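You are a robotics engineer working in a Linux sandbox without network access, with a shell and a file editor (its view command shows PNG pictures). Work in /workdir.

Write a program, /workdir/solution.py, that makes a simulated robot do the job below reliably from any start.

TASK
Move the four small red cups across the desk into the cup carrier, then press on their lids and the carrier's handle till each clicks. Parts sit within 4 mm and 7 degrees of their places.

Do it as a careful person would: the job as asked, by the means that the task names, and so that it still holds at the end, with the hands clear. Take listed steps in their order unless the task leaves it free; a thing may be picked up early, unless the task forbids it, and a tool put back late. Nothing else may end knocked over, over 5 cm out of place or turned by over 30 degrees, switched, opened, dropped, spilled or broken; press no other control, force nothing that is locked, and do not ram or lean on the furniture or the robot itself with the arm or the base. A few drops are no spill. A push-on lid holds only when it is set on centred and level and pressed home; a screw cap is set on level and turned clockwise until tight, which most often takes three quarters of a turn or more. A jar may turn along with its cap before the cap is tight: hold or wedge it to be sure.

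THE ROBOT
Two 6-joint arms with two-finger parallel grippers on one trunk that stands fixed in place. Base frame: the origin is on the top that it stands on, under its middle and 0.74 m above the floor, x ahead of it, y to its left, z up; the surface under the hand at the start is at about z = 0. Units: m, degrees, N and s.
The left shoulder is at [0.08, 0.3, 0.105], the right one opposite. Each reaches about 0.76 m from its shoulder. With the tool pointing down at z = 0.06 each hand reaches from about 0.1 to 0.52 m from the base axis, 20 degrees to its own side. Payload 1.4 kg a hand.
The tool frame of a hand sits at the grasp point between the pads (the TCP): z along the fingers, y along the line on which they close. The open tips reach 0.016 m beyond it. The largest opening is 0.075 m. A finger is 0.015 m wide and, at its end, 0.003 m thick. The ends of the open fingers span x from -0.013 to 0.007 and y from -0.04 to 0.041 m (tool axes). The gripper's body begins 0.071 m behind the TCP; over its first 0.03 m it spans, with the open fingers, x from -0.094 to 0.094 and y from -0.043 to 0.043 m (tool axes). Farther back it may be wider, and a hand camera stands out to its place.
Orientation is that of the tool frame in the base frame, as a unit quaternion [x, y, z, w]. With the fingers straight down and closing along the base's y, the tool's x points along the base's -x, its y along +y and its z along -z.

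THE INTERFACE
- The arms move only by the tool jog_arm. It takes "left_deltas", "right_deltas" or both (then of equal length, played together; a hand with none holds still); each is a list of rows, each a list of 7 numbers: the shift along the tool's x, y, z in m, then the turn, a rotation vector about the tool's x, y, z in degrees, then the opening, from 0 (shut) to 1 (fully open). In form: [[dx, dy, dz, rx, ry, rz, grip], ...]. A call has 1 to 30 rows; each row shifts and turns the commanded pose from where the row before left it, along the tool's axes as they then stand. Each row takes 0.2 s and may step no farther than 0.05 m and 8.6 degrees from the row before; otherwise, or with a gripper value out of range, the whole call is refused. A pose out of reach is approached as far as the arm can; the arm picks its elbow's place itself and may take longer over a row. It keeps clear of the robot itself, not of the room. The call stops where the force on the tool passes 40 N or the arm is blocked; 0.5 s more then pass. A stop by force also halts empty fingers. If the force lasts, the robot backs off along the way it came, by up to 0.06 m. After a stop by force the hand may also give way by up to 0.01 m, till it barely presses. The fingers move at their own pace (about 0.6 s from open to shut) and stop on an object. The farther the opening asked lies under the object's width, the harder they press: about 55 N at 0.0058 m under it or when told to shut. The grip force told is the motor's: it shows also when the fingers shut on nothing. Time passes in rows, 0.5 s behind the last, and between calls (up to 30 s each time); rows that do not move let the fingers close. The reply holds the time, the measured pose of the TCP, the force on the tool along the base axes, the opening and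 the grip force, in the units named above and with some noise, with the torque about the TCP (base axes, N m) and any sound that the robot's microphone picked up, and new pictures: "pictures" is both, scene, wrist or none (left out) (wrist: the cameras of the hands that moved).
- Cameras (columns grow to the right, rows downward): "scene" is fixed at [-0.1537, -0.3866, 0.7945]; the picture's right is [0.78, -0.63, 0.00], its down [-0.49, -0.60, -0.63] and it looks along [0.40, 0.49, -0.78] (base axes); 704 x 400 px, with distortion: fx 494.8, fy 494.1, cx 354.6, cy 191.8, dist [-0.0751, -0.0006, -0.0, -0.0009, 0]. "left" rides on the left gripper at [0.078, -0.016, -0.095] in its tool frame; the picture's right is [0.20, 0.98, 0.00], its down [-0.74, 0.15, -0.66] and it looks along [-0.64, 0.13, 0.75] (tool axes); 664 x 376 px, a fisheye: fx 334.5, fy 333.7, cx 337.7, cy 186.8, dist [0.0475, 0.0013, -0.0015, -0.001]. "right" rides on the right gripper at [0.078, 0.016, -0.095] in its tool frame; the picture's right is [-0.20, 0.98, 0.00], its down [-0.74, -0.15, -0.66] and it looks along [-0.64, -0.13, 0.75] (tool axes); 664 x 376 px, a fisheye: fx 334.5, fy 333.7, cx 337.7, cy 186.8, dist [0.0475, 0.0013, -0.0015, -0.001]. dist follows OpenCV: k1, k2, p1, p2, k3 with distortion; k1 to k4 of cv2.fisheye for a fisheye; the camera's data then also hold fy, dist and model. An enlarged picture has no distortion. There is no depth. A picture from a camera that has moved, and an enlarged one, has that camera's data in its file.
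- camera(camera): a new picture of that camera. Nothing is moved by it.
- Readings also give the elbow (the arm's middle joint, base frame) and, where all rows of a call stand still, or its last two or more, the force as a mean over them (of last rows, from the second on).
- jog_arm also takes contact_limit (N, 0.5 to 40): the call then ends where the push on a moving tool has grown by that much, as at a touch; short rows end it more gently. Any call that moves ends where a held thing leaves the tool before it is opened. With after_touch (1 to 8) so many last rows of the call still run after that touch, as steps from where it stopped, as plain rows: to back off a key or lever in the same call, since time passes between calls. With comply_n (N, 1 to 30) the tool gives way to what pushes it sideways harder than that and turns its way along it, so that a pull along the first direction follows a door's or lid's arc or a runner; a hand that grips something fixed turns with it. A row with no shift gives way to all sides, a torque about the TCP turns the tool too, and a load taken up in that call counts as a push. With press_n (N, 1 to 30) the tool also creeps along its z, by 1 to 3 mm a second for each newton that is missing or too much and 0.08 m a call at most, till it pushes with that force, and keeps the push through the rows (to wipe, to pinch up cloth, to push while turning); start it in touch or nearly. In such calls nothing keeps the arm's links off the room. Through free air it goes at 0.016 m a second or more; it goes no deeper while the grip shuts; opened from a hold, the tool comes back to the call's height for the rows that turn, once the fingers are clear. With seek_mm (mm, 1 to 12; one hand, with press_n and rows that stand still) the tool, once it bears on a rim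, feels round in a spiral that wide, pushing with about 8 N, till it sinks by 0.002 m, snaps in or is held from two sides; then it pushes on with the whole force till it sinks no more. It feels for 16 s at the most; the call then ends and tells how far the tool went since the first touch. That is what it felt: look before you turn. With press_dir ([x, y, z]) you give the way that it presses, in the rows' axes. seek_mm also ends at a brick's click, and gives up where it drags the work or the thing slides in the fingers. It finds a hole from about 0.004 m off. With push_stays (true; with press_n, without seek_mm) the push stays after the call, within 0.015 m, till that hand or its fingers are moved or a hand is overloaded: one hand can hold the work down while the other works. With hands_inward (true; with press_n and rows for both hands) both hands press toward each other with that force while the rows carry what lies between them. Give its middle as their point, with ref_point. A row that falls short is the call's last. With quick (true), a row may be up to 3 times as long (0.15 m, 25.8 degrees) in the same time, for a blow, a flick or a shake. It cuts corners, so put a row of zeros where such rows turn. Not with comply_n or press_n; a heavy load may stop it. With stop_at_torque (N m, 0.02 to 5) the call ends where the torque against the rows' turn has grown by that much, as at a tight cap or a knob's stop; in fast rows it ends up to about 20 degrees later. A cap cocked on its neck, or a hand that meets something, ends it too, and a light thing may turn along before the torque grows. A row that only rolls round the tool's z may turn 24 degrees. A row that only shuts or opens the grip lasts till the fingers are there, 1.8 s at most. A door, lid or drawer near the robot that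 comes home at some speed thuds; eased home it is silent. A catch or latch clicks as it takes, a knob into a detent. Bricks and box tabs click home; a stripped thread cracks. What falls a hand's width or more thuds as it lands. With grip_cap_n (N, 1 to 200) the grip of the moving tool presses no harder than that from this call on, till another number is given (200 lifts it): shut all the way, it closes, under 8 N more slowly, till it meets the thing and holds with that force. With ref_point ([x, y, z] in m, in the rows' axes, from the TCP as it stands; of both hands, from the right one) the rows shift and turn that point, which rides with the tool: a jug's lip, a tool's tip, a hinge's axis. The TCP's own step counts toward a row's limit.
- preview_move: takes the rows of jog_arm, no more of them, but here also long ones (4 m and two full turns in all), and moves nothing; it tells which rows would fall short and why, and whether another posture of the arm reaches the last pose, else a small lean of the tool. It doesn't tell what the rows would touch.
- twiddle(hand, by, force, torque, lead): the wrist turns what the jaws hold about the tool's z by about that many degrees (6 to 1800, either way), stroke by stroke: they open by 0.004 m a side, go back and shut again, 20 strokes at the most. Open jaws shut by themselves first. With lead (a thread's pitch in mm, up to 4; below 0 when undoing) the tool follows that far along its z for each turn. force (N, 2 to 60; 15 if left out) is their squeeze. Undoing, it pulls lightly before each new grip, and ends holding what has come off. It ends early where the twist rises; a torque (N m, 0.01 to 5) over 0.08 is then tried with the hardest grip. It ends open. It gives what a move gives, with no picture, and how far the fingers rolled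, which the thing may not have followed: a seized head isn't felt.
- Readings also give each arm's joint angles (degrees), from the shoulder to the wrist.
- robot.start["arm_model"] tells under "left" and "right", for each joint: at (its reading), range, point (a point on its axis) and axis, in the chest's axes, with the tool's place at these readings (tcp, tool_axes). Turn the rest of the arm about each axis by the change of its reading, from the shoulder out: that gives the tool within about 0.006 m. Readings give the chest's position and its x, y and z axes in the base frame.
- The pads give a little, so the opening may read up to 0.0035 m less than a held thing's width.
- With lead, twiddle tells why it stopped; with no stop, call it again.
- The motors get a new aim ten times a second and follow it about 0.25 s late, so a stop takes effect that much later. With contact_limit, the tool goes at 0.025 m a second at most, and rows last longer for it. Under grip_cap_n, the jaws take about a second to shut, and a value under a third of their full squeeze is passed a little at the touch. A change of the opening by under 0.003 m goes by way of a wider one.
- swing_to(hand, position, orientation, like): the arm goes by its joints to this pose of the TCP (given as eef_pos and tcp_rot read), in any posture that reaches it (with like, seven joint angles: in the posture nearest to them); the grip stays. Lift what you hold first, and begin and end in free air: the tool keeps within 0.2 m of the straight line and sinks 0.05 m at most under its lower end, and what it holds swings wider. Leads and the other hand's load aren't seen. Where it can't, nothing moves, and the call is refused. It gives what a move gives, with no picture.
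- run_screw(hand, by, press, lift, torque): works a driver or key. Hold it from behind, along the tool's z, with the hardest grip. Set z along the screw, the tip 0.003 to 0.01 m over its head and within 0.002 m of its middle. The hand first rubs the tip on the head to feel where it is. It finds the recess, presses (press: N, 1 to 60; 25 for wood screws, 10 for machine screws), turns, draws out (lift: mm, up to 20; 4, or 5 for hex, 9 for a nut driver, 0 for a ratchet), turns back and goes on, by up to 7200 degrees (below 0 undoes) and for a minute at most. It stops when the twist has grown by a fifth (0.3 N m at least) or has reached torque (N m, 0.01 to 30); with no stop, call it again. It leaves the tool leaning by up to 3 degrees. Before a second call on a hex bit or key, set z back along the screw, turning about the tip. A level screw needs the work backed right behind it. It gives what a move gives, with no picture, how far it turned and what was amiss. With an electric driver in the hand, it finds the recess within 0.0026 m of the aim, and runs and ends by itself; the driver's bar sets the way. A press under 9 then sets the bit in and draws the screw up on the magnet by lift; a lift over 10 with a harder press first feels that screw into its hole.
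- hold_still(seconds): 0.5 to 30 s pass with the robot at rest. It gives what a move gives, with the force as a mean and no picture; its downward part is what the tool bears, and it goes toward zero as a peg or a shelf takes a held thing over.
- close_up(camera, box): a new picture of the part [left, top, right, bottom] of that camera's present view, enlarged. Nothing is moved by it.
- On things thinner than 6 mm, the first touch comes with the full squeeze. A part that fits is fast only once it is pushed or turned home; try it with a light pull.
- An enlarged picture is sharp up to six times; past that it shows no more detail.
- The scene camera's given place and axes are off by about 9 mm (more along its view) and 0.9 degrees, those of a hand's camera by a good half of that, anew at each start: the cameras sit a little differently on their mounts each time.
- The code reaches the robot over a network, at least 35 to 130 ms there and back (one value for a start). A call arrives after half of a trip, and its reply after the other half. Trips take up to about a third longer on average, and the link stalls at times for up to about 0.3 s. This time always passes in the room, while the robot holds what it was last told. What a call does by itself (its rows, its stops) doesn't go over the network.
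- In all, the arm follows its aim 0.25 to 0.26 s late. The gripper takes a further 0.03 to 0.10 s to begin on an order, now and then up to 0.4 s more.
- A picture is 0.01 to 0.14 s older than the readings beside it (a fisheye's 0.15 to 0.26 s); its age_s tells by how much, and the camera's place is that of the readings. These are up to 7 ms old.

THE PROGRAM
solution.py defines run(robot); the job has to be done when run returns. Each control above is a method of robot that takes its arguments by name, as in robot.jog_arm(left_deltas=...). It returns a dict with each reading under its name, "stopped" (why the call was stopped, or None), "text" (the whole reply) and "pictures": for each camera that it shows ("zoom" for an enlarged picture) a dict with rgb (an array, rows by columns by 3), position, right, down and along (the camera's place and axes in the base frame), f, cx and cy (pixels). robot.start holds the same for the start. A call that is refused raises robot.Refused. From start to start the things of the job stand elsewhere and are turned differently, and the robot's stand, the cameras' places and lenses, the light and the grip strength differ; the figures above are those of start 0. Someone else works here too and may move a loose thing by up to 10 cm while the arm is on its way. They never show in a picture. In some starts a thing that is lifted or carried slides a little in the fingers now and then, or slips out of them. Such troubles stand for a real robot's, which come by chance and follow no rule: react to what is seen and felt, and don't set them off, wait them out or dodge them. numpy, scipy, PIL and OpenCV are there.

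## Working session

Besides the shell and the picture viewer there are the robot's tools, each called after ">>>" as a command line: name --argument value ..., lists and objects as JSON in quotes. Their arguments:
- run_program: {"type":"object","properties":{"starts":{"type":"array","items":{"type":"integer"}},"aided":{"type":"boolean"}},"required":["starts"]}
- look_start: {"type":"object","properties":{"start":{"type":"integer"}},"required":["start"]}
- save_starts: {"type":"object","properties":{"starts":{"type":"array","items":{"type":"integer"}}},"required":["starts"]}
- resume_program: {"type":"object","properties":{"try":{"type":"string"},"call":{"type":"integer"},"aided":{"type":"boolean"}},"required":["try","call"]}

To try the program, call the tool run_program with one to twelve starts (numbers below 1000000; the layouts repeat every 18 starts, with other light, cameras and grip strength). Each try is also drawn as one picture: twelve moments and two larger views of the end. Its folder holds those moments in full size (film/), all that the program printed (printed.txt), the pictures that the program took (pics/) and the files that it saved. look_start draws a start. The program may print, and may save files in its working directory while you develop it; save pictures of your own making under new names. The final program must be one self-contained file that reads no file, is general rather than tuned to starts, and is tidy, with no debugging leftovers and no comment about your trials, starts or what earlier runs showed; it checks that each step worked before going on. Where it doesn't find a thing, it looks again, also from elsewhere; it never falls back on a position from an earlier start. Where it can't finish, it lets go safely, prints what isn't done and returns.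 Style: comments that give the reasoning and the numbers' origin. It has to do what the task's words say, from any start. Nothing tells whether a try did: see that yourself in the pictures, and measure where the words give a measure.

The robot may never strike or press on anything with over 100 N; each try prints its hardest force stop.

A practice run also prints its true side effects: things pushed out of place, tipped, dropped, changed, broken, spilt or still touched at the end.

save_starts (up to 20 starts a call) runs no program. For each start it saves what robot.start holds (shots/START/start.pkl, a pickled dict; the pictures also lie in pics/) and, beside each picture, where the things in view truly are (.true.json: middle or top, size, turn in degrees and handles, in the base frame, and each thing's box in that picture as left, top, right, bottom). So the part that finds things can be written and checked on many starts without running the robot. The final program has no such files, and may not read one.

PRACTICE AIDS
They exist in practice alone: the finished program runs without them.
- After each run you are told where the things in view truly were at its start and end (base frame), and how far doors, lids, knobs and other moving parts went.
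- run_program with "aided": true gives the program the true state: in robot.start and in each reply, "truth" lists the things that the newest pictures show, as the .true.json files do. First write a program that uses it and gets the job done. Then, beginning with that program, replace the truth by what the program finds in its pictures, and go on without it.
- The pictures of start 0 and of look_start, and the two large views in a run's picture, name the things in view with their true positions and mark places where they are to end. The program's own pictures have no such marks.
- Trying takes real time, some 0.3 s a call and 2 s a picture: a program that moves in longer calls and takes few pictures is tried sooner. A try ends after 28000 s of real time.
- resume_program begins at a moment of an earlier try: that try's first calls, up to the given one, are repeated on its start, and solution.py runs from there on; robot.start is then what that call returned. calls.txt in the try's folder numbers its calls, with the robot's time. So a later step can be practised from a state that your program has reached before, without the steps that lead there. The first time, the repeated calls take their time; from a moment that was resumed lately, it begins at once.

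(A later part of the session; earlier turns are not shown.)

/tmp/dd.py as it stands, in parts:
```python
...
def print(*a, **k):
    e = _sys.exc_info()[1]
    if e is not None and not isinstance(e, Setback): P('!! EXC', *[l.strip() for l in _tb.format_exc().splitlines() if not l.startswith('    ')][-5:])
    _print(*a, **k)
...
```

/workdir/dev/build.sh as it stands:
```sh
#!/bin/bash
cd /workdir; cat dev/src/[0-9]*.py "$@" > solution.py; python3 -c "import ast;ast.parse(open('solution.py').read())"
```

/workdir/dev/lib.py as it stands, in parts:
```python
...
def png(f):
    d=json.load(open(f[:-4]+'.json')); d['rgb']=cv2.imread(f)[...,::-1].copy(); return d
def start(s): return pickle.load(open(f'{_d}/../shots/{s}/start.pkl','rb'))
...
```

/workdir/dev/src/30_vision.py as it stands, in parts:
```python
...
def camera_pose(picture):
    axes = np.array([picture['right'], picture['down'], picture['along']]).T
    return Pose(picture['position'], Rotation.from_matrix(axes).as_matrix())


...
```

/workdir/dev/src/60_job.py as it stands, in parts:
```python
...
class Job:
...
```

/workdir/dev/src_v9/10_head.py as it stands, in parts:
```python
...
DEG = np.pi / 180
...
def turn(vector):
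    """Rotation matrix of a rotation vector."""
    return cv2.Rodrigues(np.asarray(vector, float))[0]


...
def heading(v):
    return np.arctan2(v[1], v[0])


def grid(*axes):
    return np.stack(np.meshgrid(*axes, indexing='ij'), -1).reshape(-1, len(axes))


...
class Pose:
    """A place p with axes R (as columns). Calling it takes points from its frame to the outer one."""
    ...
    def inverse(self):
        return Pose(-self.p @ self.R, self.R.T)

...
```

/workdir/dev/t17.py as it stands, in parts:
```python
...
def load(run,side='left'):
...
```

>>> run_program --starts '[1013,1024,1025,1026,1027,1028,1029,1031,1034,1036,1037,1040]'

```text
start 1013: the program ran to its end; ended at 592 s after 329 calls; force stops 0; side effects: none; picture: runs/036_start1013/film.png
truly, at the start (base frame, m): small red cup middle [0.363, 0.319, 0.048], turned -55.0 degrees; small red cup middle [0.388, 0.192, 0.048], turned -120.0 degrees; small red cup middle [0.172, 0.223, 0.048], turned -24.0 degrees; small red cup middle [0.267, 0.316, 0.048], turned 177.0 degrees; small black lid middle [0.321, -0.127, 0.018], turned -89.0 degrees; small black lid middle [0.422, -0.202, 0.018], turned -104.0 degrees; small black lid middle [0.225, -0.103, 0.018], turned -90.0 degrees; small black lid middle [0.197, -0.192, 0.018], turned -74.0 degrees; carrier handle middle [0.415, 0.045, 0.071], turned -90.0 degrees; display module middle [0.38, -0.305, 0.022], turned -90.0 degrees; encoder knob middle [0.38, -0.38, 0.028], turned -90.0 degrees; driver module middle [0.31, -0.281, 0.024], turned -90.0 degrees; driver module middle [0.31, -0.334, 0.024], turned -90.0 degrees; driver module middle [0.31, -0.387, 0.024], turned -90.0 degrees; plug-in relay middle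 [0.24, -0.3, 0.033], turned -90.0 degrees; plug-in relay middle [0.24, -0.375, 0.033], turned -90.0 degrees
truly, at the end (base frame, m): small red cup middle [0.319, 0.001, 0.051], turned -100.0 degrees; small red cup middle [0.232, 0.087, 0.051], turned -155.0 degrees; small red cup middle [0.319, 0.088, 0.051], turned -61.0 degrees; small red cup middle [0.233, 0.002, 0.051], turned 74.0 degrees; small black lid middle [0.232, 0.087, 0.092], turned -97.0 degrees; small black lid middle [0.233, 0.002, 0.092], turned -118.0 degrees; small black lid middle [0.319, 0.088, 0.092], turned -63.0 degrees; small black lid middle [0.319, 0.001, 0.092], turned -47.0 degrees; carrier handle middle [0.276, 0.045, 0.088], turned -90.0 degrees; plug-in relay middle [0.24, -0.375, 0.033], turned -90.0 degrees; driver module middle [0.31, -0.387, 0.024], turned -90.0 degrees; plug-in relay middle [0.24, -0.3, 0.033], turned -90.0 degrees; driver module middle [0.31, -0.334, 0.024], turned -90.0 degrees; encoder knob middle [0.38, -0.38, 0.028], turned -90.0 degrees; driver module middle [0.31, -0.281, 0.024], turned -90.0 degrees; display module middle [0.38, -0.305, 0.022], turned -90.0 degrees
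Trying again: a cup is not where it was.
Done: the four cups are in the carrier, and their lids and the handle have clicked home.

start 1024: the program ran to its end; ended at 683 s after 312 calls; force stops 0; side effects: none; picture: runs/036_start1024/film.png
truly, at the start (base frame, m): small red cup middle [0.399, 0.481, 0.048], turned -165.0 degrees; small red cup middle [0.388, 0.392, 0.048], turned -120.0 degrees; small red cup middle [0.318, 0.481, 0.048], turned -102.0 degrees; small red cup middle [0.173, 0.478, 0.048], turned 173.0 degrees; small black lid middle [0.325, 0.064, 0.018], turned 103.0 degrees; small black lid middle [0.429, 0.037, 0.018], turned 179.0 degrees; small black lid middle [0.228, 0.018, 0.018], turned -100.0 degrees; small black lid middle [0.022, 0.125, 0.008], turned 124.0 degrees; carrier handle middle [0.411, 0.245, 0.072], turned -90.0 degrees; encoder knob middle [0.38, -0.18, 0.028], turned -90.0 degrees; controller main board middle [0.3, -0.355, 0.027], turned -90.0 degrees; controller kit board middle [0.31, -0.355, 0.01], turned -90.0 degrees; cup leaflet middle [0.582, 0.26, 0.133], turned -90.0 degrees; driver module middle [0.31, -0.187, 0.024], turned -90.0 degrees; cup practice board middle [0.31, 0.26, 0.015], turned -90.0 degrees; cup carrier middle [0.275, 0.245, 0.029], turned -90.0 degrees
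truly, at the end (base frame, m): small red cup middle [0.232, 0.202, 0.051], turned 137.0 degrees; small red cup middle [0.232, 0.288, 0.051], turned -128.0 degrees; small red cup middle [0.319, 0.288, 0.051], turned -139.0 degrees; small red cup middle [0.319, 0.202, 0.051], turned 95.0 degrees; small black lid middle [0.319, 0.288, 0.092], turned 142.0 degrees; small black lid middle [0.319, 0.202, 0.092], turned -151.0 degrees; small black lid middle [0.232, 0.288, 0.092], turned -31.0 degrees; small black lid middle [0.232, 0.202, 0.092], turned 104.0 degrees; carrier handle middle [0.275, 0.245, 0.088], turned -90.0 degrees; controller main board middle [0.3, -0.355, 0.027], turned -90.0 degrees; controller kit board middle [0.31, -0.355, 0.01], turned -90.0 degrees; cup carrier middle [0.275, 0.245, 0.029], turned -90.0 degrees; cup practice board middle [0.31, 0.26, 0.015], turned -90.0 degrees; plug-in relay middle [0.24, -0.175, 0.033], turned -90.0 degrees; driver module middle [0.31, -0.187, 0.024], turned -90.0 degrees; encoder knob middle [0.38, -0.18, 0.028], turned -90.0 degrees
Done: the four cups are in the carrier, and their lids and the handle have clicked home.

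start 1025: the program ran to its end; ended at 425 s after 268 calls; force stops 0; side effects: none; picture: runs/036_start1025/film.png
truly, at the start (base frame, m): small red cup middle [0.455, 0.324, 0.048], turned 178.0 degrees; small red cup middle [0.489, 0.239, 0.048], turned 78.0 degrees; small red cup middle [0.279, 0.34, 0.048], turned 132.0 degrees; small red cup middle [0.334, 0.246, 0.048], turned -95.0 degrees; small black lid middle [0.39, -0.05, 0.018], turned -90.0 degrees; small black lid middle [0.338, -0.145, 0.018], turned -15.0 degrees; small black lid middle [0.275, -0.053, 0.018], turned -90.0 degrees; small black lid middle [0.137, -0.1, 0.008], turned -103.0 degrees; carrier handle middle [0.465, 0.095, 0.071], turned -90.0 degrees; encoder knob middle [0.43, -0.33, 0.028], turned -90.0 degrees; driver module middle [0.36, -0.284, 0.024], turned -90.0 degrees; display module middle [0.43, -0.255, 0.022], turned -90.0 degrees; driver module middle [0.36, -0.337, 0.024], turned -90.0 degrees; driver module middle [0.36, -0.231, 0.024], turned -90.0 degrees; plug-in relay middle [0.29, -0.325, 0.033], turned -90.0 degrees; plug-in relay middle [0.29, -0.25, 0.033], turned -90.0 degrees
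truly, at the end (base frame, m): small red cup middle [0.282, 0.051, 0.051], turned 125.0 degrees; small red cup middle [0.282, 0.137, 0.051], turned 52.0 degrees; small red cup middle [0.369, 0.051, 0.051], turned 84.0 degrees; small red cup middle [0.369, 0.138, 0.051], turned -113.0 degrees; small black lid middle [0.369, 0.051, 0.092], turned -93.0 degrees; small black lid middle [0.282, 0.051, 0.092], turned -4.0 degrees; small black lid middle [0.282, 0.137, 0.092], turned -67.0 degrees; small black lid middle [0.369, 0.138, 0.092], turned -52.0 degrees; carrier handle middle [0.325, 0.095, 0.088], turned -90.0 degrees; plug-in relay middle [0.29, -0.325, 0.033], turned -90.0 degrees; driver module middle [0.36, -0.337, 0.024], turned -90.0 degrees; plug-in relay middle [0.29, -0.25, 0.033], turned -90.0 degrees; driver module middle [0.36, -0.284, 0.024], turned -90.0 degrees; controller main board middle [0.35, -0.505, 0.027], turned -90.0 degrees; controller kit board middle [0.36, -0.505, 0.01], turned -90.0 degrees; encoder knob middle [0.43, -0.33, 0.028], turned -90.0 degrees
Done: the four cups are in the carrier, and their lids and the handle have clicked home.

start 1026: the program ran to its end; ended at 505 s after 277 calls; force stops 0; side effects: none; picture: runs/036_start1026/film.png
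truly, at the start (base frame, m): small red cup middle [0.364, 0.329, 0.048], turned -179.0 degrees; small red cup middle [0.433, 0.228, 0.048], turned -141.0 degrees; small red cup middle [0.24, 0.342, 0.048], turned 104.0 degrees; small red cup middle [0.184, 0.234, 0.048], turned -112.0 degrees; small black lid middle [0.421, -0.169, 0.018], turned -93.0 degrees; small black lid middle [0.342, -0.135, 0.018], turned -178.0 degrees; small black lid middle [0.225, -0.103, 0.018], turned -90.0 degrees; small black lid middle [0.14, -0.166, 0.014], turned -106.0 degrees; carrier handle middle [0.415, 0.045, 0.071], turned -90.0 degrees; display module middle [0.38, -0.305, 0.022], turned -90.0 degrees; encoder knob middle [0.38, -0.38, 0.028], turned -90.0 degrees; driver module middle [0.31, -0.281, 0.024], turned -90.0 degrees; driver module middle [0.31, -0.334, 0.024], turned -90.0 degrees; driver module middle [0.31, -0.387, 0.024], turned -90.0 degrees; plug-in relay middle [0.24, -0.3, 0.033], turned -90.0 degrees; plug-in relay middle [0.24, -0.375, 0.033], turned -90.0 degrees
truly, at the end (base frame, m): small red cup middle [0.319, 0.088, 0.051], turned 139.0 degrees; small red cup middle [0.232, 0.088, 0.051], turned 179.0 degrees; small red cup middle [0.319, 0.002, 0.051], turned 26.0 degrees; small red cup middle [0.232, 0.002, 0.051], turned -176.0 degrees; small black lid middle [0.232, 0.002, 0.092], turned -52.0 degrees; small black lid middle [0.232, 0.088, 0.092], turned 175.0 degrees; small black lid middle [0.319, 0.088, 0.092], turned -62.0 degrees; small black lid middle [0.319, 0.002, 0.092], turned -56.0 degrees; carrier handle middle [0.275, 0.045, 0.088], turned -91.0 degrees; plug-in relay middle [0.24, -0.375, 0.033], turned -90.0 degrees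; driver module middle [0.31, -0.387, 0.024], turned -90.0 degrees; plug-in relay middle [0.24, -0.3, 0.033], turned -90.0 degrees; driver module middle [0.31, -0.334, 0.024], turned -90.0 degrees; encoder knob middle [0.38, -0.38, 0.028], turned -90.0 degrees; driver module middle [0.31, -0.281, 0.024], turned -90.0 degrees; display module middle [0.38, -0.305, 0.022], turned -90.0 degrees
Done: the four cups are in the carrier, and their lids and the handle have clicked home.

start 1027: the program ran to its end; ended at 525 s after 304 calls; force stops 0; side effects: none; picture: runs/036_start1027/film.png
truly, at the start (base frame, m): small red cup middle [0.483, 0.39, 0.048], turned 53.0 degrees; small red cup middle [0.314, 0.326, 0.048], turned -1.0 degrees; small red cup middle [0.235, 0.315, 0.048], turned -154.0 degrees; small red cup middle [0.315, 0.256, 0.048], turned 180.0 degrees; small black lid middle [0.39, -0.05, 0.018], turned -90.0 degrees; small black lid middle [0.437, -0.14, 0.018], turned -132.0 degrees; small black lid middle [0.275, -0.053, 0.018], turned -90.0 degrees; small black lid middle [0.268, -0.146, 0.018], turned -90.0 degrees; carrier handle middle [0.465, 0.095, 0.071], turned -90.0 degrees; driver module middle [0.36, -0.284, 0.024], turned -90.0 degrees; encoder knob middle [0.43, -0.33, 0.028], turned -90.0 degrees; display module middle [0.43, -0.255, 0.022], turned -90.0 degrees; driver module middle [0.36, -0.337, 0.024], turned -90.0 degrees; driver module middle [0.36, -0.231, 0.024], turned -90.0 degrees; plug-in relay middle [0.29, -0.325, 0.033], turned -90.0 degrees; plug-in relay middle [0.29, -0.25, 0.033], turned -90.0 degrees
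truly, at the end (base frame, m): small red cup middle [0.282, 0.137, 0.051], turned 3.0 degrees; small red cup middle [0.282, 0.052, 0.051], turned -54.0 degrees; small red cup middle [0.368, 0.051, 0.051], turned 149.0 degrees; small red cup middle [0.368, 0.137, 0.051], turned -150.0 degrees; small black lid middle [0.368, 0.051, 0.092], turned -141.0 degrees; small black lid middle [0.282, 0.052, 0.092], turned -127.0 degrees; small black lid middle [0.368, 0.137, 0.092], turned -58.0 degrees; small black lid middle [0.282, 0.137, 0.092], turned -62.0 degrees; carrier handle middle [0.325, 0.095, 0.088], turned -90.0 degrees; plug-in relay middle [0.29, -0.325, 0.033], turned -90.0 degrees; driver module middle [0.36, -0.337, 0.024], turned -90.0 degrees; plug-in relay middle [0.29, -0.25, 0.033], turned -90.0 degrees; driver module middle [0.36, -0.284, 0.024], turned -90.0 degrees; controller main board middle [0.35, -0.505, 0.027], turned -90.0 degrees; controller kit board middle [0.36, -0.505, 0.01], turned -90.0 degrees; encoder knob middle [0.43, -0.33, 0.028], turned -90.0 degrees
Done: the four cups are in the carrier, and their lids and the handle have clicked home.

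start 1028: the program ran to its end; ended at 554 s after 333 calls; force stops 0; side effects: none; picture: runs/036_start1028/film.png
truly, at the start (base frame, m): small red cup middle [0.23, 0.302, 0.048], turned 142.0 degrees; small red cup middle [0.438, 0.242, 0.048], turned -120.0 degrees; small red cup middle [0.498, 0.38, 0.048], turned 60.0 degrees; small red cup middle [0.334, 0.246, 0.048], turned -95.0 degrees; small black lid middle [0.445, -0.131, 0.018], turned -56.0 degrees; small black lid middle [0.123, 0.027, 0.008], turned -56.0 degrees; small black lid middle [0.275, -0.053, 0.018], turned -90.0 degrees; small black lid middle [0.268, -0.146, 0.018], turned -90.0 degrees; carrier handle middle [0.465, 0.095, 0.071], turned -90.0 degrees; driver module middle [0.36, -0.284, 0.024], turned -90.0 degrees; encoder knob middle [0.43, -0.33, 0.028], turned -90.0 degrees; display module middle [0.43, -0.255, 0.022], turned -90.0 degrees; driver module middle [0.36, -0.337, 0.024], turned -90.0 degrees; driver module middle [0.36, -0.231, 0.024], turned -90.0 degrees; plug-in relay middle [0.29, -0.325, 0.033], turned -90.0 degrees; plug-in relay middle [0.29, -0.25, 0.033], turned -90.0 degrees
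truly, at the end (base frame, m): small red cup middle [0.369, 0.052, 0.051], turned 86.0 degrees; small red cup middle [0.283, 0.052, 0.051], turned -159.0 degrees; small red cup middle [0.283, 0.138, 0.051], turned 14.0 degrees; small red cup middle [0.369, 0.138, 0.051], turned -112.0 degrees; small black lid middle [0.283, 0.052, 0.092], turned -21.0 degrees; small black lid middle [0.369, 0.052, 0.092], turned -48.0 degrees; small black lid middle [0.369, 0.138, 0.092], turned -58.0 degrees; small black lid middle [0.283, 0.138, 0.092], turned -61.0 degrees; carrier handle middle [0.326, 0.095, 0.088], turned -90.0 degrees; plug-in relay middle [0.29, -0.325, 0.033], turned -90.0 degrees; driver module middle [0.36, -0.337, 0.024], turned -90.0 degrees; plug-in relay middle [0.29, -0.25, 0.033], turned -90.0 degrees; driver module middle [0.36, -0.284, 0.024], turned -90.0 degrees; controller main board middle [0.35, -0.505, 0.027], turned -90.0 degrees; controller kit board middle [0.36, -0.505, 0.01], turned -90.0 degrees; encoder knob middle [0.43, -0.33, 0.028], turned -90.0 degrees
Trying again: the handle did not go home.
Done: the four cups are in the carrier, and their lids and the handle have clicked home.

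start 1029: the program ran to its end; ended at 417 s after 264 calls; force stops 0; side effects: none; picture: runs/036_start1029/film.png
truly, at the start (base frame, m): small red cup middle [0.381, 0.361, 0.048], turned -9.0 degrees; small red cup middle [0.438, 0.242, 0.048], turned -120.0 degrees; small red cup middle [0.251, 0.321, 0.048], turned 137.0 degrees; small red cup middle [0.334, 0.246, 0.048], turned -95.0 degrees; small black lid middle [0.39, -0.05, 0.018], turned -90.0 degrees; small black lid middle [0.385, -0.144, 0.018], turned -90.0 degrees; small black lid middle [0.273, -0.136, 0.018], turned 68.0 degrees; small black lid middle [0.128, -0.031, 0.008], turned 87.0 degrees; carrier handle middle [0.465, 0.095, 0.071], turned -90.0 degrees; driver module middle [0.36, -0.284, 0.024], turned -90.0 degrees; encoder knob middle [0.43, -0.33, 0.028], turned -90.0 degrees; display module middle [0.43, -0.255, 0.022], turned -90.0 degrees; driver module middle [0.36, -0.337, 0.024], turned -90.0 degrees; driver module middle [0.36, -0.231, 0.024], turned -90.0 degrees; plug-in relay middle [0.29, -0.325, 0.033], turned -90.0 degrees; plug-in relay middle [0.29, -0.25, 0.033], turned -90.0 degrees
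truly, at the end (base frame, m): small red cup middle [0.283, 0.051, 0.051], turned -69.0 degrees; small red cup middle [0.282, 0.138, 0.051], turned -147.0 degrees; small red cup middle [0.369, 0.052, 0.051], turned 89.0 degrees; small red cup middle [0.369, 0.138, 0.051], turned -112.0 degrees; small black lid middle [0.369, 0.052, 0.092], turned -96.0 degrees; small black lid middle [0.283, 0.051, 0.092], turned -84.0 degrees; small black lid middle [0.282, 0.138, 0.092], turned 96.0 degrees; small black lid middle [0.369, 0.138, 0.092], turned 137.0 degrees; carrier handle middle [0.325, 0.095, 0.088], turned -91.0 degrees; plug-in relay middle [0.29, -0.325, 0.033], turned -90.0 degrees; driver module middle [0.36, -0.337, 0.024], turned -90.0 degrees; plug-in relay middle [0.29, -0.25, 0.033], turned -90.0 degrees; driver module middle [0.36, -0.284, 0.024], turned -90.0 degrees; controller main board middle [0.35, -0.505, 0.027], turned -90.0 degrees; controller kit board middle [0.36, -0.505, 0.01], turned -90.0 degrees; encoder knob middle [0.43, -0.33, 0.028], turned -90.0 degrees
Done: the four cups are in the carrier, and their lids and the handle have clicked home.

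start 1031: the program ran to its end; ended at 542 s after 301 calls; force stops 0; side effects: none; picture: runs/036_start1031/film.png
truly, at the start (base frame, m): small red cup middle [0.363, 0.319, 0.048], turned -55.0 degrees; small red cup middle [0.388, 0.192, 0.048], turned -120.0 degrees; small red cup middle [0.172, 0.223, 0.048], turned -24.0 degrees; small red cup middle [0.267, 0.316, 0.048], turned 177.0 degrees; small black lid middle [0.321, -0.127, 0.018], turned -89.0 degrees; small black lid middle [0.422, -0.202, 0.018], turned -104.0 degrees; small black lid middle [0.225, -0.103, 0.018], turned -90.0 degrees; small black lid middle [0.197, -0.192, 0.018], turned -74.0 degrees; carrier handle middle [0.415, 0.045, 0.071], turned -90.0 degrees; display module middle [0.38, -0.305, 0.022], turned -90.0 degrees; encoder knob middle [0.38, -0.38, 0.028], turned -90.0 degrees; driver module middle [0.31, -0.281, 0.024], turned -90.0 degrees; driver module middle [0.31, -0.334, 0.024], turned -90.0 degrees; driver module middle [0.31, -0.387, 0.024], turned -90.0 degrees; plug-in relay middle [0.24, -0.3, 0.033], turned -90.0 degrees; plug-in relay middle [0.24, -0.375, 0.033], turned -90.0 degrees
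truly, at the end (base frame, m): small red cup middle [0.318, 0.088, 0.051], turned -98.0 degrees; small red cup middle [0.232, 0.089, 0.051], turned -153.0 degrees; small red cup middle [0.232, 0.003, 0.051], turned -82.0 degrees; small red cup middle [0.318, 0.002, 0.051], turned 123.0 degrees; small black lid middle [0.318, 0.002, 0.092], turned -74.0 degrees; small black lid middle [0.232, 0.003, 0.092], turned -68.0 degrees; small black lid middle [0.318, 0.088, 0.092], turned -77.0 degrees; small black lid middle [0.232, 0.089, 0.092], turned -14.0 degrees; carrier handle middle [0.275, 0.045, 0.088], turned -90.0 degrees; plug-in relay middle [0.24, -0.375, 0.033], turned -90.0 degrees; driver module middle [0.31, -0.387, 0.024], turned -90.0 degrees; plug-in relay middle [0.24, -0.3, 0.033], turned -90.0 degrees; driver module middle [0.31, -0.334, 0.024], turned -90.0 degrees; encoder knob middle [0.38, -0.38, 0.028], turned -90.0 degrees; driver module middle [0.31, -0.281, 0.024], turned -90.0 degrees; display module middle [0.38, -0.305, 0.022], turned -90.0 degrees
Trying again: a lid is not where it was.
Done: the four cups are in the carrier, and their lids and the handle have clicked home.

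start 1034: the program ran to its end; ended at 643 s after 315 calls; force stops 0; side effects: none; picture: runs/036_start1034/film.png
truly, at the start (base frame, m): small red cup middle [0.423, 0.297, 0.048], turned 116.0 degrees; small red cup middle [0.369, 0.211, 0.048], turned 76.0 degrees; small red cup middle [0.248, 0.323, 0.048], turned -149.0 degrees; small red cup middle [0.161, 0.207, 0.048], turned -68.0 degrees; small black lid middle [0.34, -0.1, 0.018], turned -90.0 degrees; small black lid middle [0.261, -0.21, 0.018], turned -176.0 degrees; small black lid middle [0.172, -0.156, 0.018], turned -109.0 degrees; small black lid middle [0.439, -0.038, 0.018], turned -91.0 degrees; carrier handle middle [0.415, 0.045, 0.071], turned -90.0 degrees; display module middle [0.38, -0.305, 0.022], turned -90.0 degrees; encoder knob middle [0.38, -0.38, 0.028], turned -90.0 degrees; driver module middle [0.31, -0.281, 0.024], turned -90.0 degrees; driver module middle [0.31, -0.334, 0.024], turned -90.0 degrees; driver module middle [0.31, -0.387, 0.024], turned -90.0 degrees; plug-in relay middle [0.24, -0.3, 0.033], turned -90.0 degrees; plug-in relay middle [0.24, -0.375, 0.033], turned -90.0 degrees
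truly, at the end (base frame, m): small red cup middle [0.232, 0.088, 0.051], turned 66.0 degrees; small red cup middle [0.318, 0.088, 0.051], turned 57.0 degrees; small red cup middle [0.318, 0.002, 0.051], turned 140.0 degrees; small red cup middle [0.232, 0.002, 0.051], turned -123.0 degrees; small black lid middle [0.232, 0.002, 0.092], turned -100.0 degrees; small black lid middle [0.232, 0.088, 0.092], turned -154.0 degrees; small black lid middle [0.318, 0.088, 0.092], turned -70.0 degrees; small black lid middle [0.318, 0.002, 0.092], turned -58.0 degrees; carrier handle middle [0.372, 0.078, 0.032], turned -159.0 degrees; plug-in relay middle [0.24, -0.375, 0.033], turned -90.0 degrees; driver module middle [0.31, -0.387, 0.024], turned -90.0 degrees; plug-in relay middle [0.24, -0.3, 0.033], turned -90.0 degrees; driver module middle [0.31, -0.334, 0.024], turned -90.0 degrees; encoder knob middle [0.38, -0.38, 0.028], turned -90.0 degrees; driver module middle [0.31, -0.281, 0.024], turned -90.0 degrees; display module middle [0.38, -0.305, 0.022], turned -90.0 degrees
Trying again: a cup is not where it was.
Trying again: the cup did not go home.
Trying again: a handle is not where it was.
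Not done, since no loose handle was found. Not in place: handle.

start 1036: the program ran to its end; ended at 550 s after 333 calls; force stops 0; side effects: none; picture: runs/036_start1036/film.png
truly, at the start (base frame, m): small red cup middle [0.363, 0.294, 0.048], turned -102.0 degrees; small red cup middle [0.388, 0.192, 0.048], turned -120.0 degrees; small red cup middle [0.278, 0.241, 0.048], turned 58.0 degrees; small red cup middle [0.188, 0.304, 0.048], turned -12.0 degrees; small black lid middle [0.34, -0.1, 0.018], turned -90.0 degrees; small black lid middle [0.418, -0.202, 0.018], turned 97.0 degrees; small black lid middle [0.225, -0.103, 0.018], turned -90.0 degrees; small black lid middle [0.218, -0.196, 0.018], turned -90.0 degrees; carrier handle middle [0.415, 0.045, 0.071], turned -90.0 degrees; display module middle [0.38, -0.305, 0.022], turned -90.0 degrees; encoder knob middle [0.38, -0.38, 0.028], turned -90.0 degrees; driver module middle [0.31, -0.281, 0.024], turned -90.0 degrees; driver module middle [0.31, -0.334, 0.024], turned -90.0 degrees; driver module middle [0.31, -0.387, 0.024], turned -90.0 degrees; plug-in relay middle [0.24, -0.3, 0.033], turned -90.0 degrees; plug-in relay middle [0.24, -0.375, 0.033], turned -90.0 degrees
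truly, at the end (base frame, m): small red cup middle [0.319, 0.088, 0.051], turned -143.0 degrees; small red cup middle [0.232, 0.087, 0.051], turned -153.0 degrees; small red cup middle [0.318, 0.001, 0.051], turned 23.0 degrees; small red cup middle [0.233, 0.002, 0.051], turned -31.0 degrees; small black lid middle [0.232, 0.087, 0.092], turned -115.0 degrees; small black lid middle [0.233, 0.002, 0.092], turned 83.0 degrees; small black lid middle [0.319, 0.088, 0.092], turned -62.0 degrees; small black lid middle [0.318, 0.001, 0.092], turned -67.0 degrees; carrier handle middle [0.275, 0.045, 0.088], turned -90.0 degrees; plug-in relay middle [0.24, -0.375, 0.033], turned -90.0 degrees; driver module middle [0.31, -0.387, 0.024], turned -90.0 degrees; plug-in relay middle [0.24, -0.3, 0.033], turned -90.0 degrees; driver module middle [0.31, -0.334, 0.024], turned -90.0 degrees; encoder knob middle [0.38, -0.38, 0.028], turned -90.0 degrees; driver module middle [0.31, -0.281, 0.024], turned -90.0 degrees; display module middle [0.38, -0.305, 0.022], turned -90.0 degrees
Trying again: the handle did not go home.
Done: the four cups are in the carrier, and their lids and the handle have clicked home.

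start 1037: the program ran to its end; ended at 503 s after 288 calls; force stops 0; side effects: none; picture: runs/036_start1037/film.png
truly, at the start (base frame, m): small red cup middle [0.491, 0.328, 0.048], turned -64.0 degrees; small red cup middle [0.438, 0.192, 0.048], turned -120.0 degrees; small red cup middle [0.339, 0.238, 0.048], turned 99.0 degrees; small red cup middle [0.241, 0.271, 0.048], turned 177.0 degrees; small black lid middle [0.492, -0.196, 0.018], turned 5.0 degrees; small black lid middle [0.379, -0.184, 0.018], turned -5.0 degrees; small black lid middle [0.275, -0.103, 0.018], turned -90.0 degrees; small black lid middle [0.187, -0.192, 0.013], turned -130.0 degrees; carrier handle middle [0.465, 0.045, 0.071], turned -90.0 degrees; display module middle [0.43, -0.305, 0.022], turned -90.0 degrees; driver module middle [0.36, -0.281, 0.024], turned -90.0 degrees; driver module middle [0.36, -0.334, 0.024], turned -90.0 degrees; encoder knob middle [0.43, -0.38, 0.028], turned -90.0 degrees; plug-in relay middle [0.29, -0.3, 0.033], turned -90.0 degrees; driver module middle [0.36, -0.387, 0.024], turned -90.0 degrees; plug-in relay middle [0.29, -0.375, 0.033], turned -90.0 degrees
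truly, at the end (base frame, m): small red cup middle [0.283, 0.088, 0.051], turned -113.0 degrees; small red cup middle [0.283, 0.002, 0.051], turned -157.0 degrees; small red cup middle [0.368, 0.088, 0.051], turned 77.0 degrees; small red cup middle [0.368, 0.002, 0.051], turned 135.0 degrees; small black lid middle [0.368, 0.002, 0.092], turned -58.0 degrees; small black lid middle [0.283, 0.002, 0.092], turned 13.0 degrees; small black lid middle [0.368, 0.088, 0.092], turned -62.0 degrees; small black lid middle [0.283, 0.088, 0.092], turned -60.0 degrees; carrier handle middle [0.325, 0.045, 0.088], turned -91.0 degrees; plug-in relay middle [0.29, -0.375, 0.033], turned -90.0 degrees; plug-in relay middle [0.29, -0.3, 0.033], turned -90.0 degrees; driver module middle [0.36, -0.387, 0.024], turned -90.0 degrees; driver module middle [0.36, -0.334, 0.024], turned -90.0 degrees; driver module middle [0.36, -0.281, 0.024], turned -90.0 degrees; encoder knob middle [0.43, -0.38, 0.028], turned -90.0 degrees; controller main board middle [0.35, -0.555, 0.027], turned -90.0 degrees
Trying again: the cup did not go home.
Done: the four cups are in the carrier, and their lids and the handle have clicked home.

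start 1040: the program ran to its end; ended at 513 s after 297 calls; force stops 0; side effects: none; picture: runs/036_start1040/film.png
truly, at the start (base frame, m): small red cup middle [0.446, 0.32, 0.048], turned -31.0 degrees; small red cup middle [0.22, 0.311, 0.048], turned -136.0 degrees; small red cup middle [0.338, 0.332, 0.048], turned -28.0 degrees; small red cup middle [0.334, 0.246, 0.048], turned -95.0 degrees; small black lid middle [0.469, -0.072, 0.018], turned -91.0 degrees; small black lid middle [0.382, -0.076, 0.018], turned -90.0 degrees; small black lid middle [0.161, -0.136, 0.008], turned 100.0 degrees; small black lid middle [0.268, -0.146, 0.018], turned -90.0 degrees; carrier handle middle [0.465, 0.095, 0.071], turned -90.0 degrees; driver module middle [0.36, -0.284, 0.024], turned -90.0 degrees; encoder knob middle [0.43, -0.33, 0.028], turned -90.0 degrees; display module middle [0.43, -0.255, 0.022], turned -90.0 degrees; driver module middle [0.36, -0.337, 0.024], turned -90.0 degrees; driver module middle [0.36, -0.231, 0.024], turned -90.0 degrees; plug-in relay middle [0.29, -0.325, 0.033], turned -90.0 degrees; plug-in relay middle [0.29, -0.25, 0.033], turned -90.0 degrees
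truly, at the end (base frame, m): small red cup middle [0.283, 0.138, 0.051], turned -68.0 degrees; small red cup middle [0.368, 0.052, 0.051], turned 149.0 degrees; small red cup middle [0.369, 0.138, 0.051], turned -93.0 degrees; small red cup middle [0.282, 0.052, 0.051], turned -132.0 degrees; small black lid middle [0.282, 0.052, 0.092], turned -47.0 degrees; small black lid middle [0.368, 0.052, 0.092], turned -80.0 degrees; small black lid middle [0.369, 0.138, 0.092], turned 149.0 degrees; small black lid middle [0.283, 0.138, 0.092], turned -63.0 degrees; carrier handle middle [0.325, 0.095, 0.088], turned -90.0 degrees; plug-in relay middle [0.29, -0.325, 0.033], turned -90.0 degrees; driver module middle [0.36, -0.337, 0.024], turned -90.0 degrees; plug-in relay middle [0.29, -0.25, 0.033], turned -90.0 degrees; driver module middle [0.36, -0.284, 0.024], turned -90.0 degrees; controller main board middle [0.35, -0.505, 0.027], turned -90.0 degrees; controller kit board middle [0.36, -0.505, 0.01], turned -90.0 degrees; encoder knob middle [0.43, -0.33, 0.028], turned -90.0 degrees
Done: the four cups are in the carrier, and their lids and the handle have clicked home.
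```

View /workdir/runs/036_start1034/film.png

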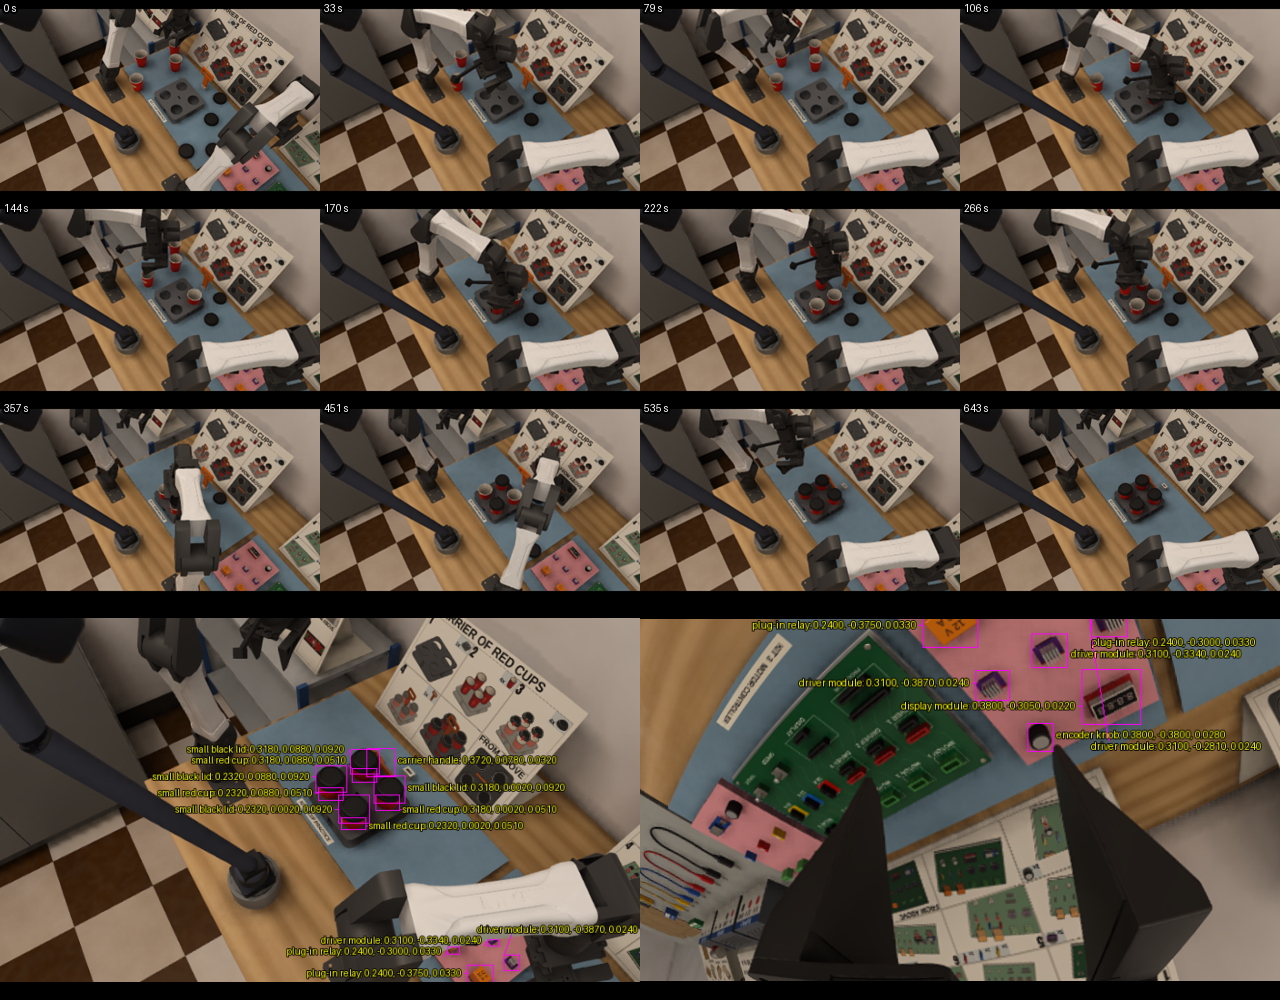

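```bash
cd /workdir/runs/036_start1034; python3 - <<'E'
import sys,glob,json,numpy as np
out=[]
for f in sorted(glob.glob('pics/*.json')):
    d=json.load(open(f)); p=d['position']; n=f.split('/')[-1]
    if 'zoom' in n: out.append(n[:3]+'Z')
    else: out.append(f"{n[:3]}{n[4]}:{p[0]*1e3:.0f},{p[1]*1e3:.0f},{p[2]*1e3:.0f}")
print(' '.join(out))
E
```

```text
000l:321,279,211 000r:322,-279,219 000s:-80,-384,881 007l:147,315,261 011l:142,272,259 014l:119,230,260 015l:119,230,260 016l:119,229,260 019l:238,199,261 022l:119,73,261 023Z 027l:156,298,233 031l:160,272,201 033l:160,273,182 035l:160,274,149 040l:159,274,175 043l:247,76,210 045l:250,75,193 049l:252,75,188 051l:249,78,174 053l:250,76,155 058l:252,76,199 061l:104,253,245 065l:92,266,257 068l:177,158,284 071l:142,240,243 074l:117,228,203 077l:118,225,182 079l:117,226,148 084l:117,227,175 086l:177,93,208 089l:182,90,191 092l:182,89,174 094l:180,90,150 098l:181,90,201 101l:257,233,229 104l:272,231,201 106l:274,231,180 109l:273,232,149 113l:273,232,173 115l:240,146,211 119l:241,150,190 122l:240,150,189 125l:238,151,190 127l:235,152,176 131l:234,152,206 133l:231,153,195 135l:231,152,176 137l:230,153,160 139l:234,150,141 144l:234,150,190 146l:314,285,228 150l:323,290,200 152l:325,288,180 154l:325,286,147 158l:324,286,174 161l:167,166,206 164l:166,164,190 166l:168,163,175 168l:167,165,154 172l:168,166,204 177r:148,-300,260 180r:135,-254,260 183r:103,-222,260 184r:103,-222,260 185r:103,-221,260 188r:128,4,257 190r:266,-100,258 193r:251,-146,162 196r:277,-196,119 198r:275,-194,98 200r:274,-193,86 205r:274,-193,107 208r:160,-90,193 210r:163,-88,174 216r:162,-89,191 221l:146,-53,169 224l:151,-54,143 226l:151,-56,123 228l:150,-55,109 233l:152,-56,131 236l:242,149,211 238l:239,147,189 243l:238,147,208 246r:332,-91,193 250r:332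,-56,136 252r:337,-56,124 254r:330,-58,94 259r:330,-55,96 265r:328,-52,99 267r:233,-71,212 269r:234,-71,184 271r:234,-72,177 277r:235,-71,200 282l:205,-78,139 285l:219,-98,111 287l:220,-98,93 289l:221,-100,80 294l:224,-100,101 297l:153,175,181 299l:152,172,159 302l:150,172,155 308l:153,171,180 310l:293,130,261 312l:293,130,261 314l:180,159,285 317l:124,240,258 318Z 320l:151,288,259 321Z 323l:88,226,260 324Z 326l:140,336,260 327Z 331r:98,-217,260 332Z 334r:139,-256,259 335Z 337r:50,-208,258 338Z 343l:210,484,253 344Z 346l:223,102,256 347Z 350l:320,228,254 351Z
```

```bash
cd /workdir/runs/036_start1034; python3 - <<'E'
import cv2,numpy as np
n=['246_right','250_right','252_right','254_right','259_right','265_right','267_right','277_right','297_left','308_left','310_left','350_left']
ims=[]
for f in n:
    im=cv2.imread(f'pics/{f}.png'); im=(255*(im/255.)**0.7).astype(np.uint8); im=cv2.resize(im,None,fx=0.8,fy=0.8,interpolation=cv2.INTER_AREA); cv2.putText(im,f,(5,20),0,0.6,(0,255,255),2); ims.append(im)
cv2.imwrite('/workdir/dev/a.png',np.vstack([np.hstack(ims[i:i+3]) for i in range(0,12,3)]))
E
sed -n 212,285p calls.txt | tr '\n' ';'
```

```text
212 412.0 s camera;213 418.9 s jog_arm;214 424.3 s jog_arm;215 424.4 s camera;216 427.6 s preview_move;217 432.9 s jog_arm;218 433.1 s camera;219 434.9 s jog_arm;220 435.0 s camera;221 437.0 s jog_arm;222 437.2 s camera;223 438.6 s jog_arm;224 440.0 s jog_arm;225 441.5 s jog_arm;226 442.9 s jog_arm;227 443.1 s camera;228 444.7 s jog_arm;229 448.0 s jog_arm;230 449.3 s jog_arm;231 450.9 s jog_arm;232 451.1 s camera;233 456.9 s jog_arm;234 457.1 s camera;235 459.5 s jog_arm;236 459.7 s camera;237 461.1 s jog_arm;238 461.2 s camera;239 463.1 s jog_arm;240 464.4 s jog_arm;241 465.4 s jog_arm;242 466.9 s jog_arm;243 468.6 s jog_arm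;244 468.7 s camera;245 475.3 s jog_arm;246 483.1 s jog_arm;247 484.1 s jog_arm;248 484.3 s camera;249 486.9 s preview_move;250 488.8 s jog_arm;251 488.9 s camera;252 490.6 s jog_arm;253 490.7 s camera;254 492.3 s jog_arm;255 492.4 s camera;256 494.0 s jog_arm;257 496.1 s jog_arm;258 497.3 s jog_arm;259 499.0 s jog_arm;260 499.1 s camera;261 505.1 s jog_arm;262 505.2 s camera;263 507.3 s jog_arm;264 507.5 s camera;265 509.1 s jog_arm;266 510.6 s jog_arm;267 510.7 s camera;268 512.6 s jog_arm;269 513.9 s jog_arm;270 514.9 s jog_arm;271 516.4 s jog_arm;272 518.0 s jog_arm;273 518.2 s camera;274 522.0 s jog_arm;275 522.2 s camera;276 525.1 s jog_arm;277 525.2 s camera;278 529.8 s jog_arm;279 529.9 s camera;280 535.4 s jog_arm;281 535.5 s camera;282 537.2 s close_up;283 541.7 s jog_arm;284 541.9 s camera;285 543.7 s close_up;
```

View /workdir/dev/a.png

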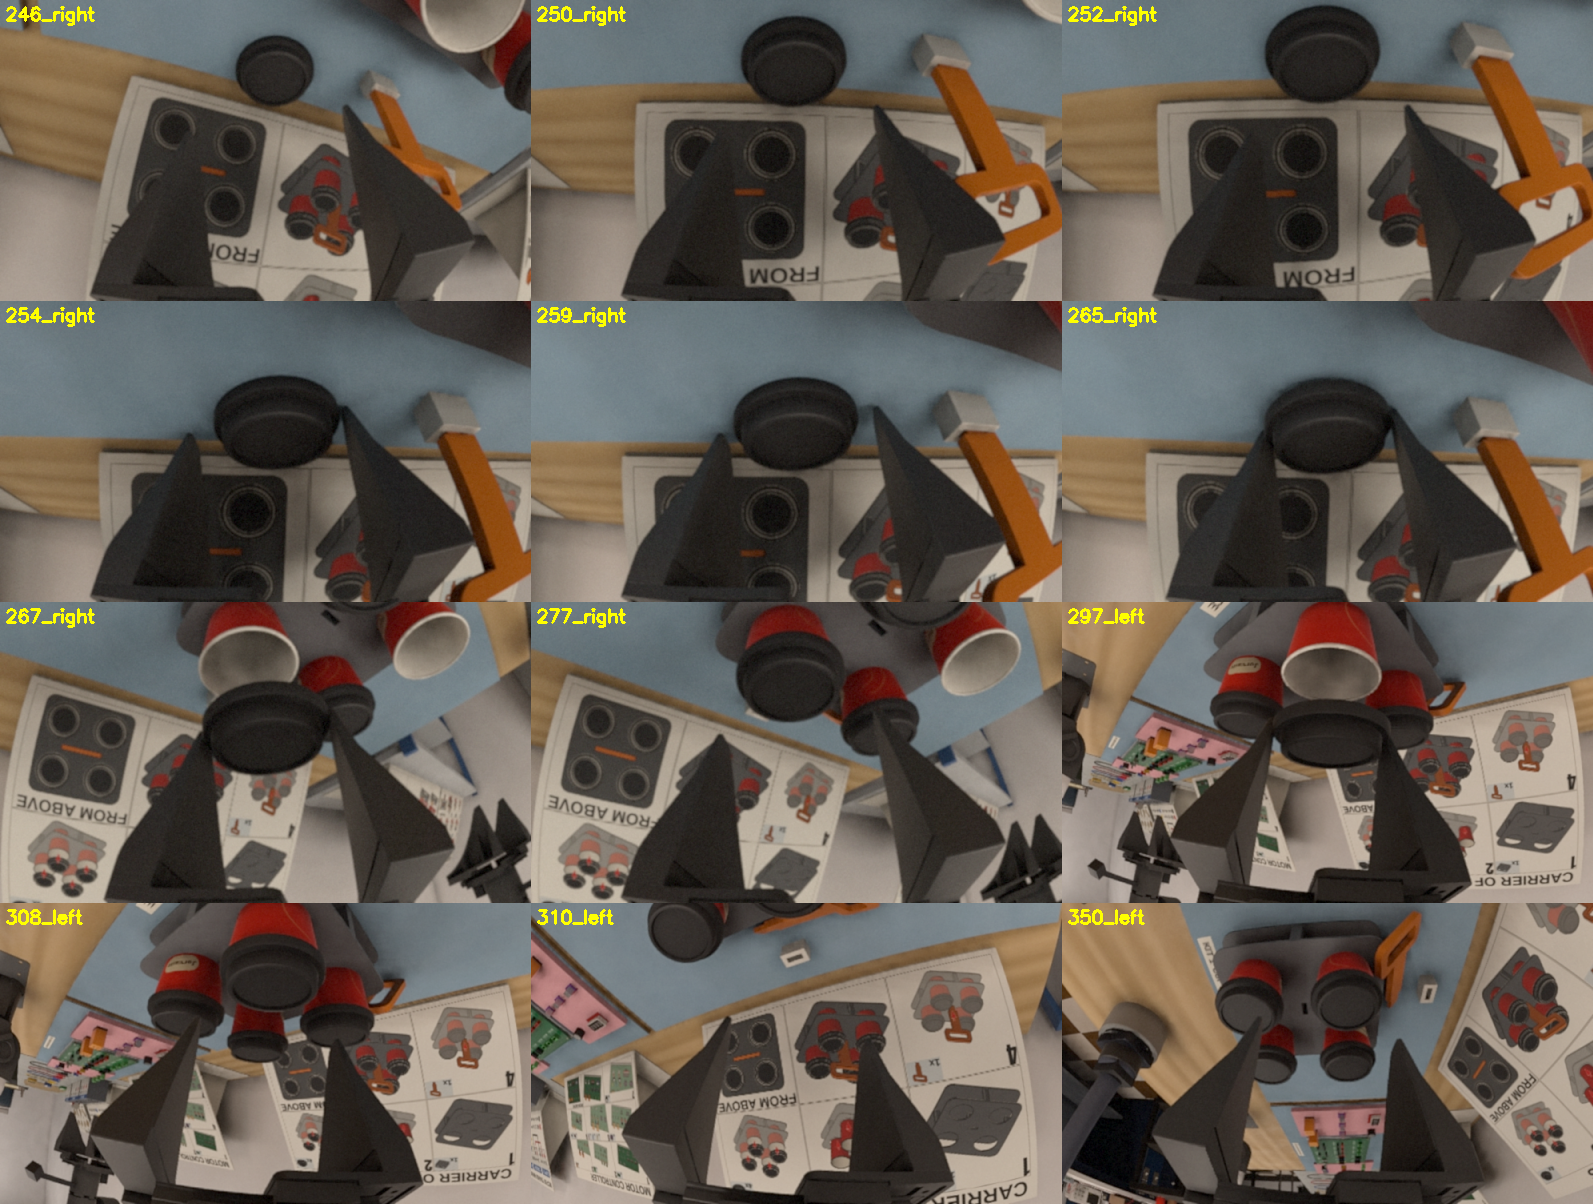

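```bash
cd /workdir/dev; cat > t36.py <<'E'
from lib import *
class R: start=start(8)
J=Job(R); a=J.right
d='../runs/036_start1034/pics/'
mount=Pose((0.078,0.016,-0.095),a.given_mount.R)
print(a.given_mount.p)
H=Pose((0.415,0.045,0.012),turn(np.pi/2*Z))
loop=H(grid(np.linspace(-0.036,0.036,7),(0,),(0.081,0.118)))
np.set_printoptions(precision=0)
for n in ['246','250','252','254','259','265','267']:
    t=camera_pose(png(d+n+'_right.png'))@a.given_mount.inverse()
    print(n,t.p*1e3,'yaw',round(heading(-t.R[:,0])/DEG),'pitch',round(np.arccos(-t.R[2,2])/DEG),'loop corners in tool',t.inverse()(loop[[0,1]])*1e3)
E
python3 t36.py; ./build.sh dev/debug.py; ls ../runs/036_start1034/film
```

```text
[ 0.1  0.  -0.1]
246 [417. -52. 112.] yaw 32 pitch 10 loop corners in tool [[-27.  52.  27.]
 [-33.  53. -10.]]
250 [436. -36.  71.] yaw 17 pitch 20 loop corners in tool [[ -1.  50. -20.]
 [-13.  52. -55.]]
252 [444. -35.  64.] yaw 16 pitch 22 loop corners in tool [[  3.  52. -29.]
 [-11.  54. -63.]]
254 [434. -40.  28.] yaw 17 pitch 19 loop corners in tool [[-18.  54. -61.]
 [-30.  55. -96.]]
259 [432. -34.  31.] yaw 17 pitch 19 loop corners in tool [[-17.  50. -57.]
 [-29.  52. -92.]]
265 [430. -30.  32.] yaw 19 pitch 19 loop corners in tool [[-18.  44. -56.]
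 [-30.  46. -91.]]
267 [309.   6. 152.] yaw 48 pitch 23 loop corners in tool [[-46. -85.  73.]
 [-60. -81.  39.]]
00_0s.png
01_33s.png
02_79s.png
03_106s.png
04_144s.png
05_170s.png
06_222s.png
07_266s.png
08_357s.png
09_451s.png
10_535s.png
11_643s.png
```

>>> run_program --starts '[1034]'

```text
start 1034: the program ran to its end; ended at 542 s after 303 calls; force stops 1, the hardest at 40 N; side effects: none; picture: runs/037_start1034/film.png
truly, at the start (base frame, m): small red cup middle [0.423, 0.297, 0.048], turned 116.0 degrees; small red cup middle [0.369, 0.211, 0.048], turned 76.0 degrees; small red cup middle [0.248, 0.323, 0.048], turned -149.0 degrees; small red cup middle [0.161, 0.207, 0.048], turned -68.0 degrees; small black lid middle [0.34, -0.1, 0.018], turned -90.0 degrees; small black lid middle [0.261, -0.21, 0.018], turned -176.0 degrees; small black lid middle [0.172, -0.156, 0.018], turned -109.0 degrees; small black lid middle [0.439, -0.038, 0.018], turned -91.0 degrees; carrier handle middle [0.415, 0.045, 0.071], turned -90.0 degrees; display module middle [0.38, -0.305, 0.022], turned -90.0 degrees; encoder knob middle [0.38, -0.38, 0.028], turned -90.0 degrees; driver module middle [0.31, -0.281, 0.024], turned -90.0 degrees; driver module middle [0.31, -0.334, 0.024], turned -90.0 degrees; driver module middle [0.31, -0.387, 0.024], turned -90.0 degrees; plug-in relay middle [0.24, -0.3, 0.033], turned -90.0 degrees; plug-in relay middle [0.24, -0.375, 0.033], turned -90.0 degrees
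truly, at the end (base frame, m): small red cup middle [0.233, 0.088, 0.051], turned 67.0 degrees; small red cup middle [0.318, 0.088, 0.051], turned 53.0 degrees; small red cup middle [0.319, 0.002, 0.051], turned 142.0 degrees; small red cup middle [0.233, 0.002, 0.051], turned -113.0 degrees; small black lid middle [0.233, 0.088, 0.092], turned -116.0 degrees; small black lid middle [0.319, 0.002, 0.092], turned -157.0 degrees; small black lid middle [0.318, 0.088, 0.092], turned -71.0 degrees; small black lid middle [0.233, 0.002, 0.092], turned -94.0 degrees; carrier handle middle [0.275, 0.045, 0.088], turned -91.0 degrees; plug-in relay middle [0.24, -0.375, 0.033], turned -90.0 degrees; driver module middle [0.31, -0.387, 0.024], turned -90.0 degrees; plug-in relay middle [0.24, -0.3, 0.033], turned -90.0 degrees; driver module middle [0.31, -0.334, 0.024], turned -90.0 degrees; encoder knob middle [0.38, -0.38, 0.028], turned -90.0 degrees; driver module middle [0.31, -0.281, 0.024], turned -90.0 degrees; display module middle [0.38, -0.305, 0.022], turned -90.0 degrees
Trying again: the right hand did not get where it was sent.
Done: the four cups are in the carrier, and their lids and the handle have clicked home.
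```

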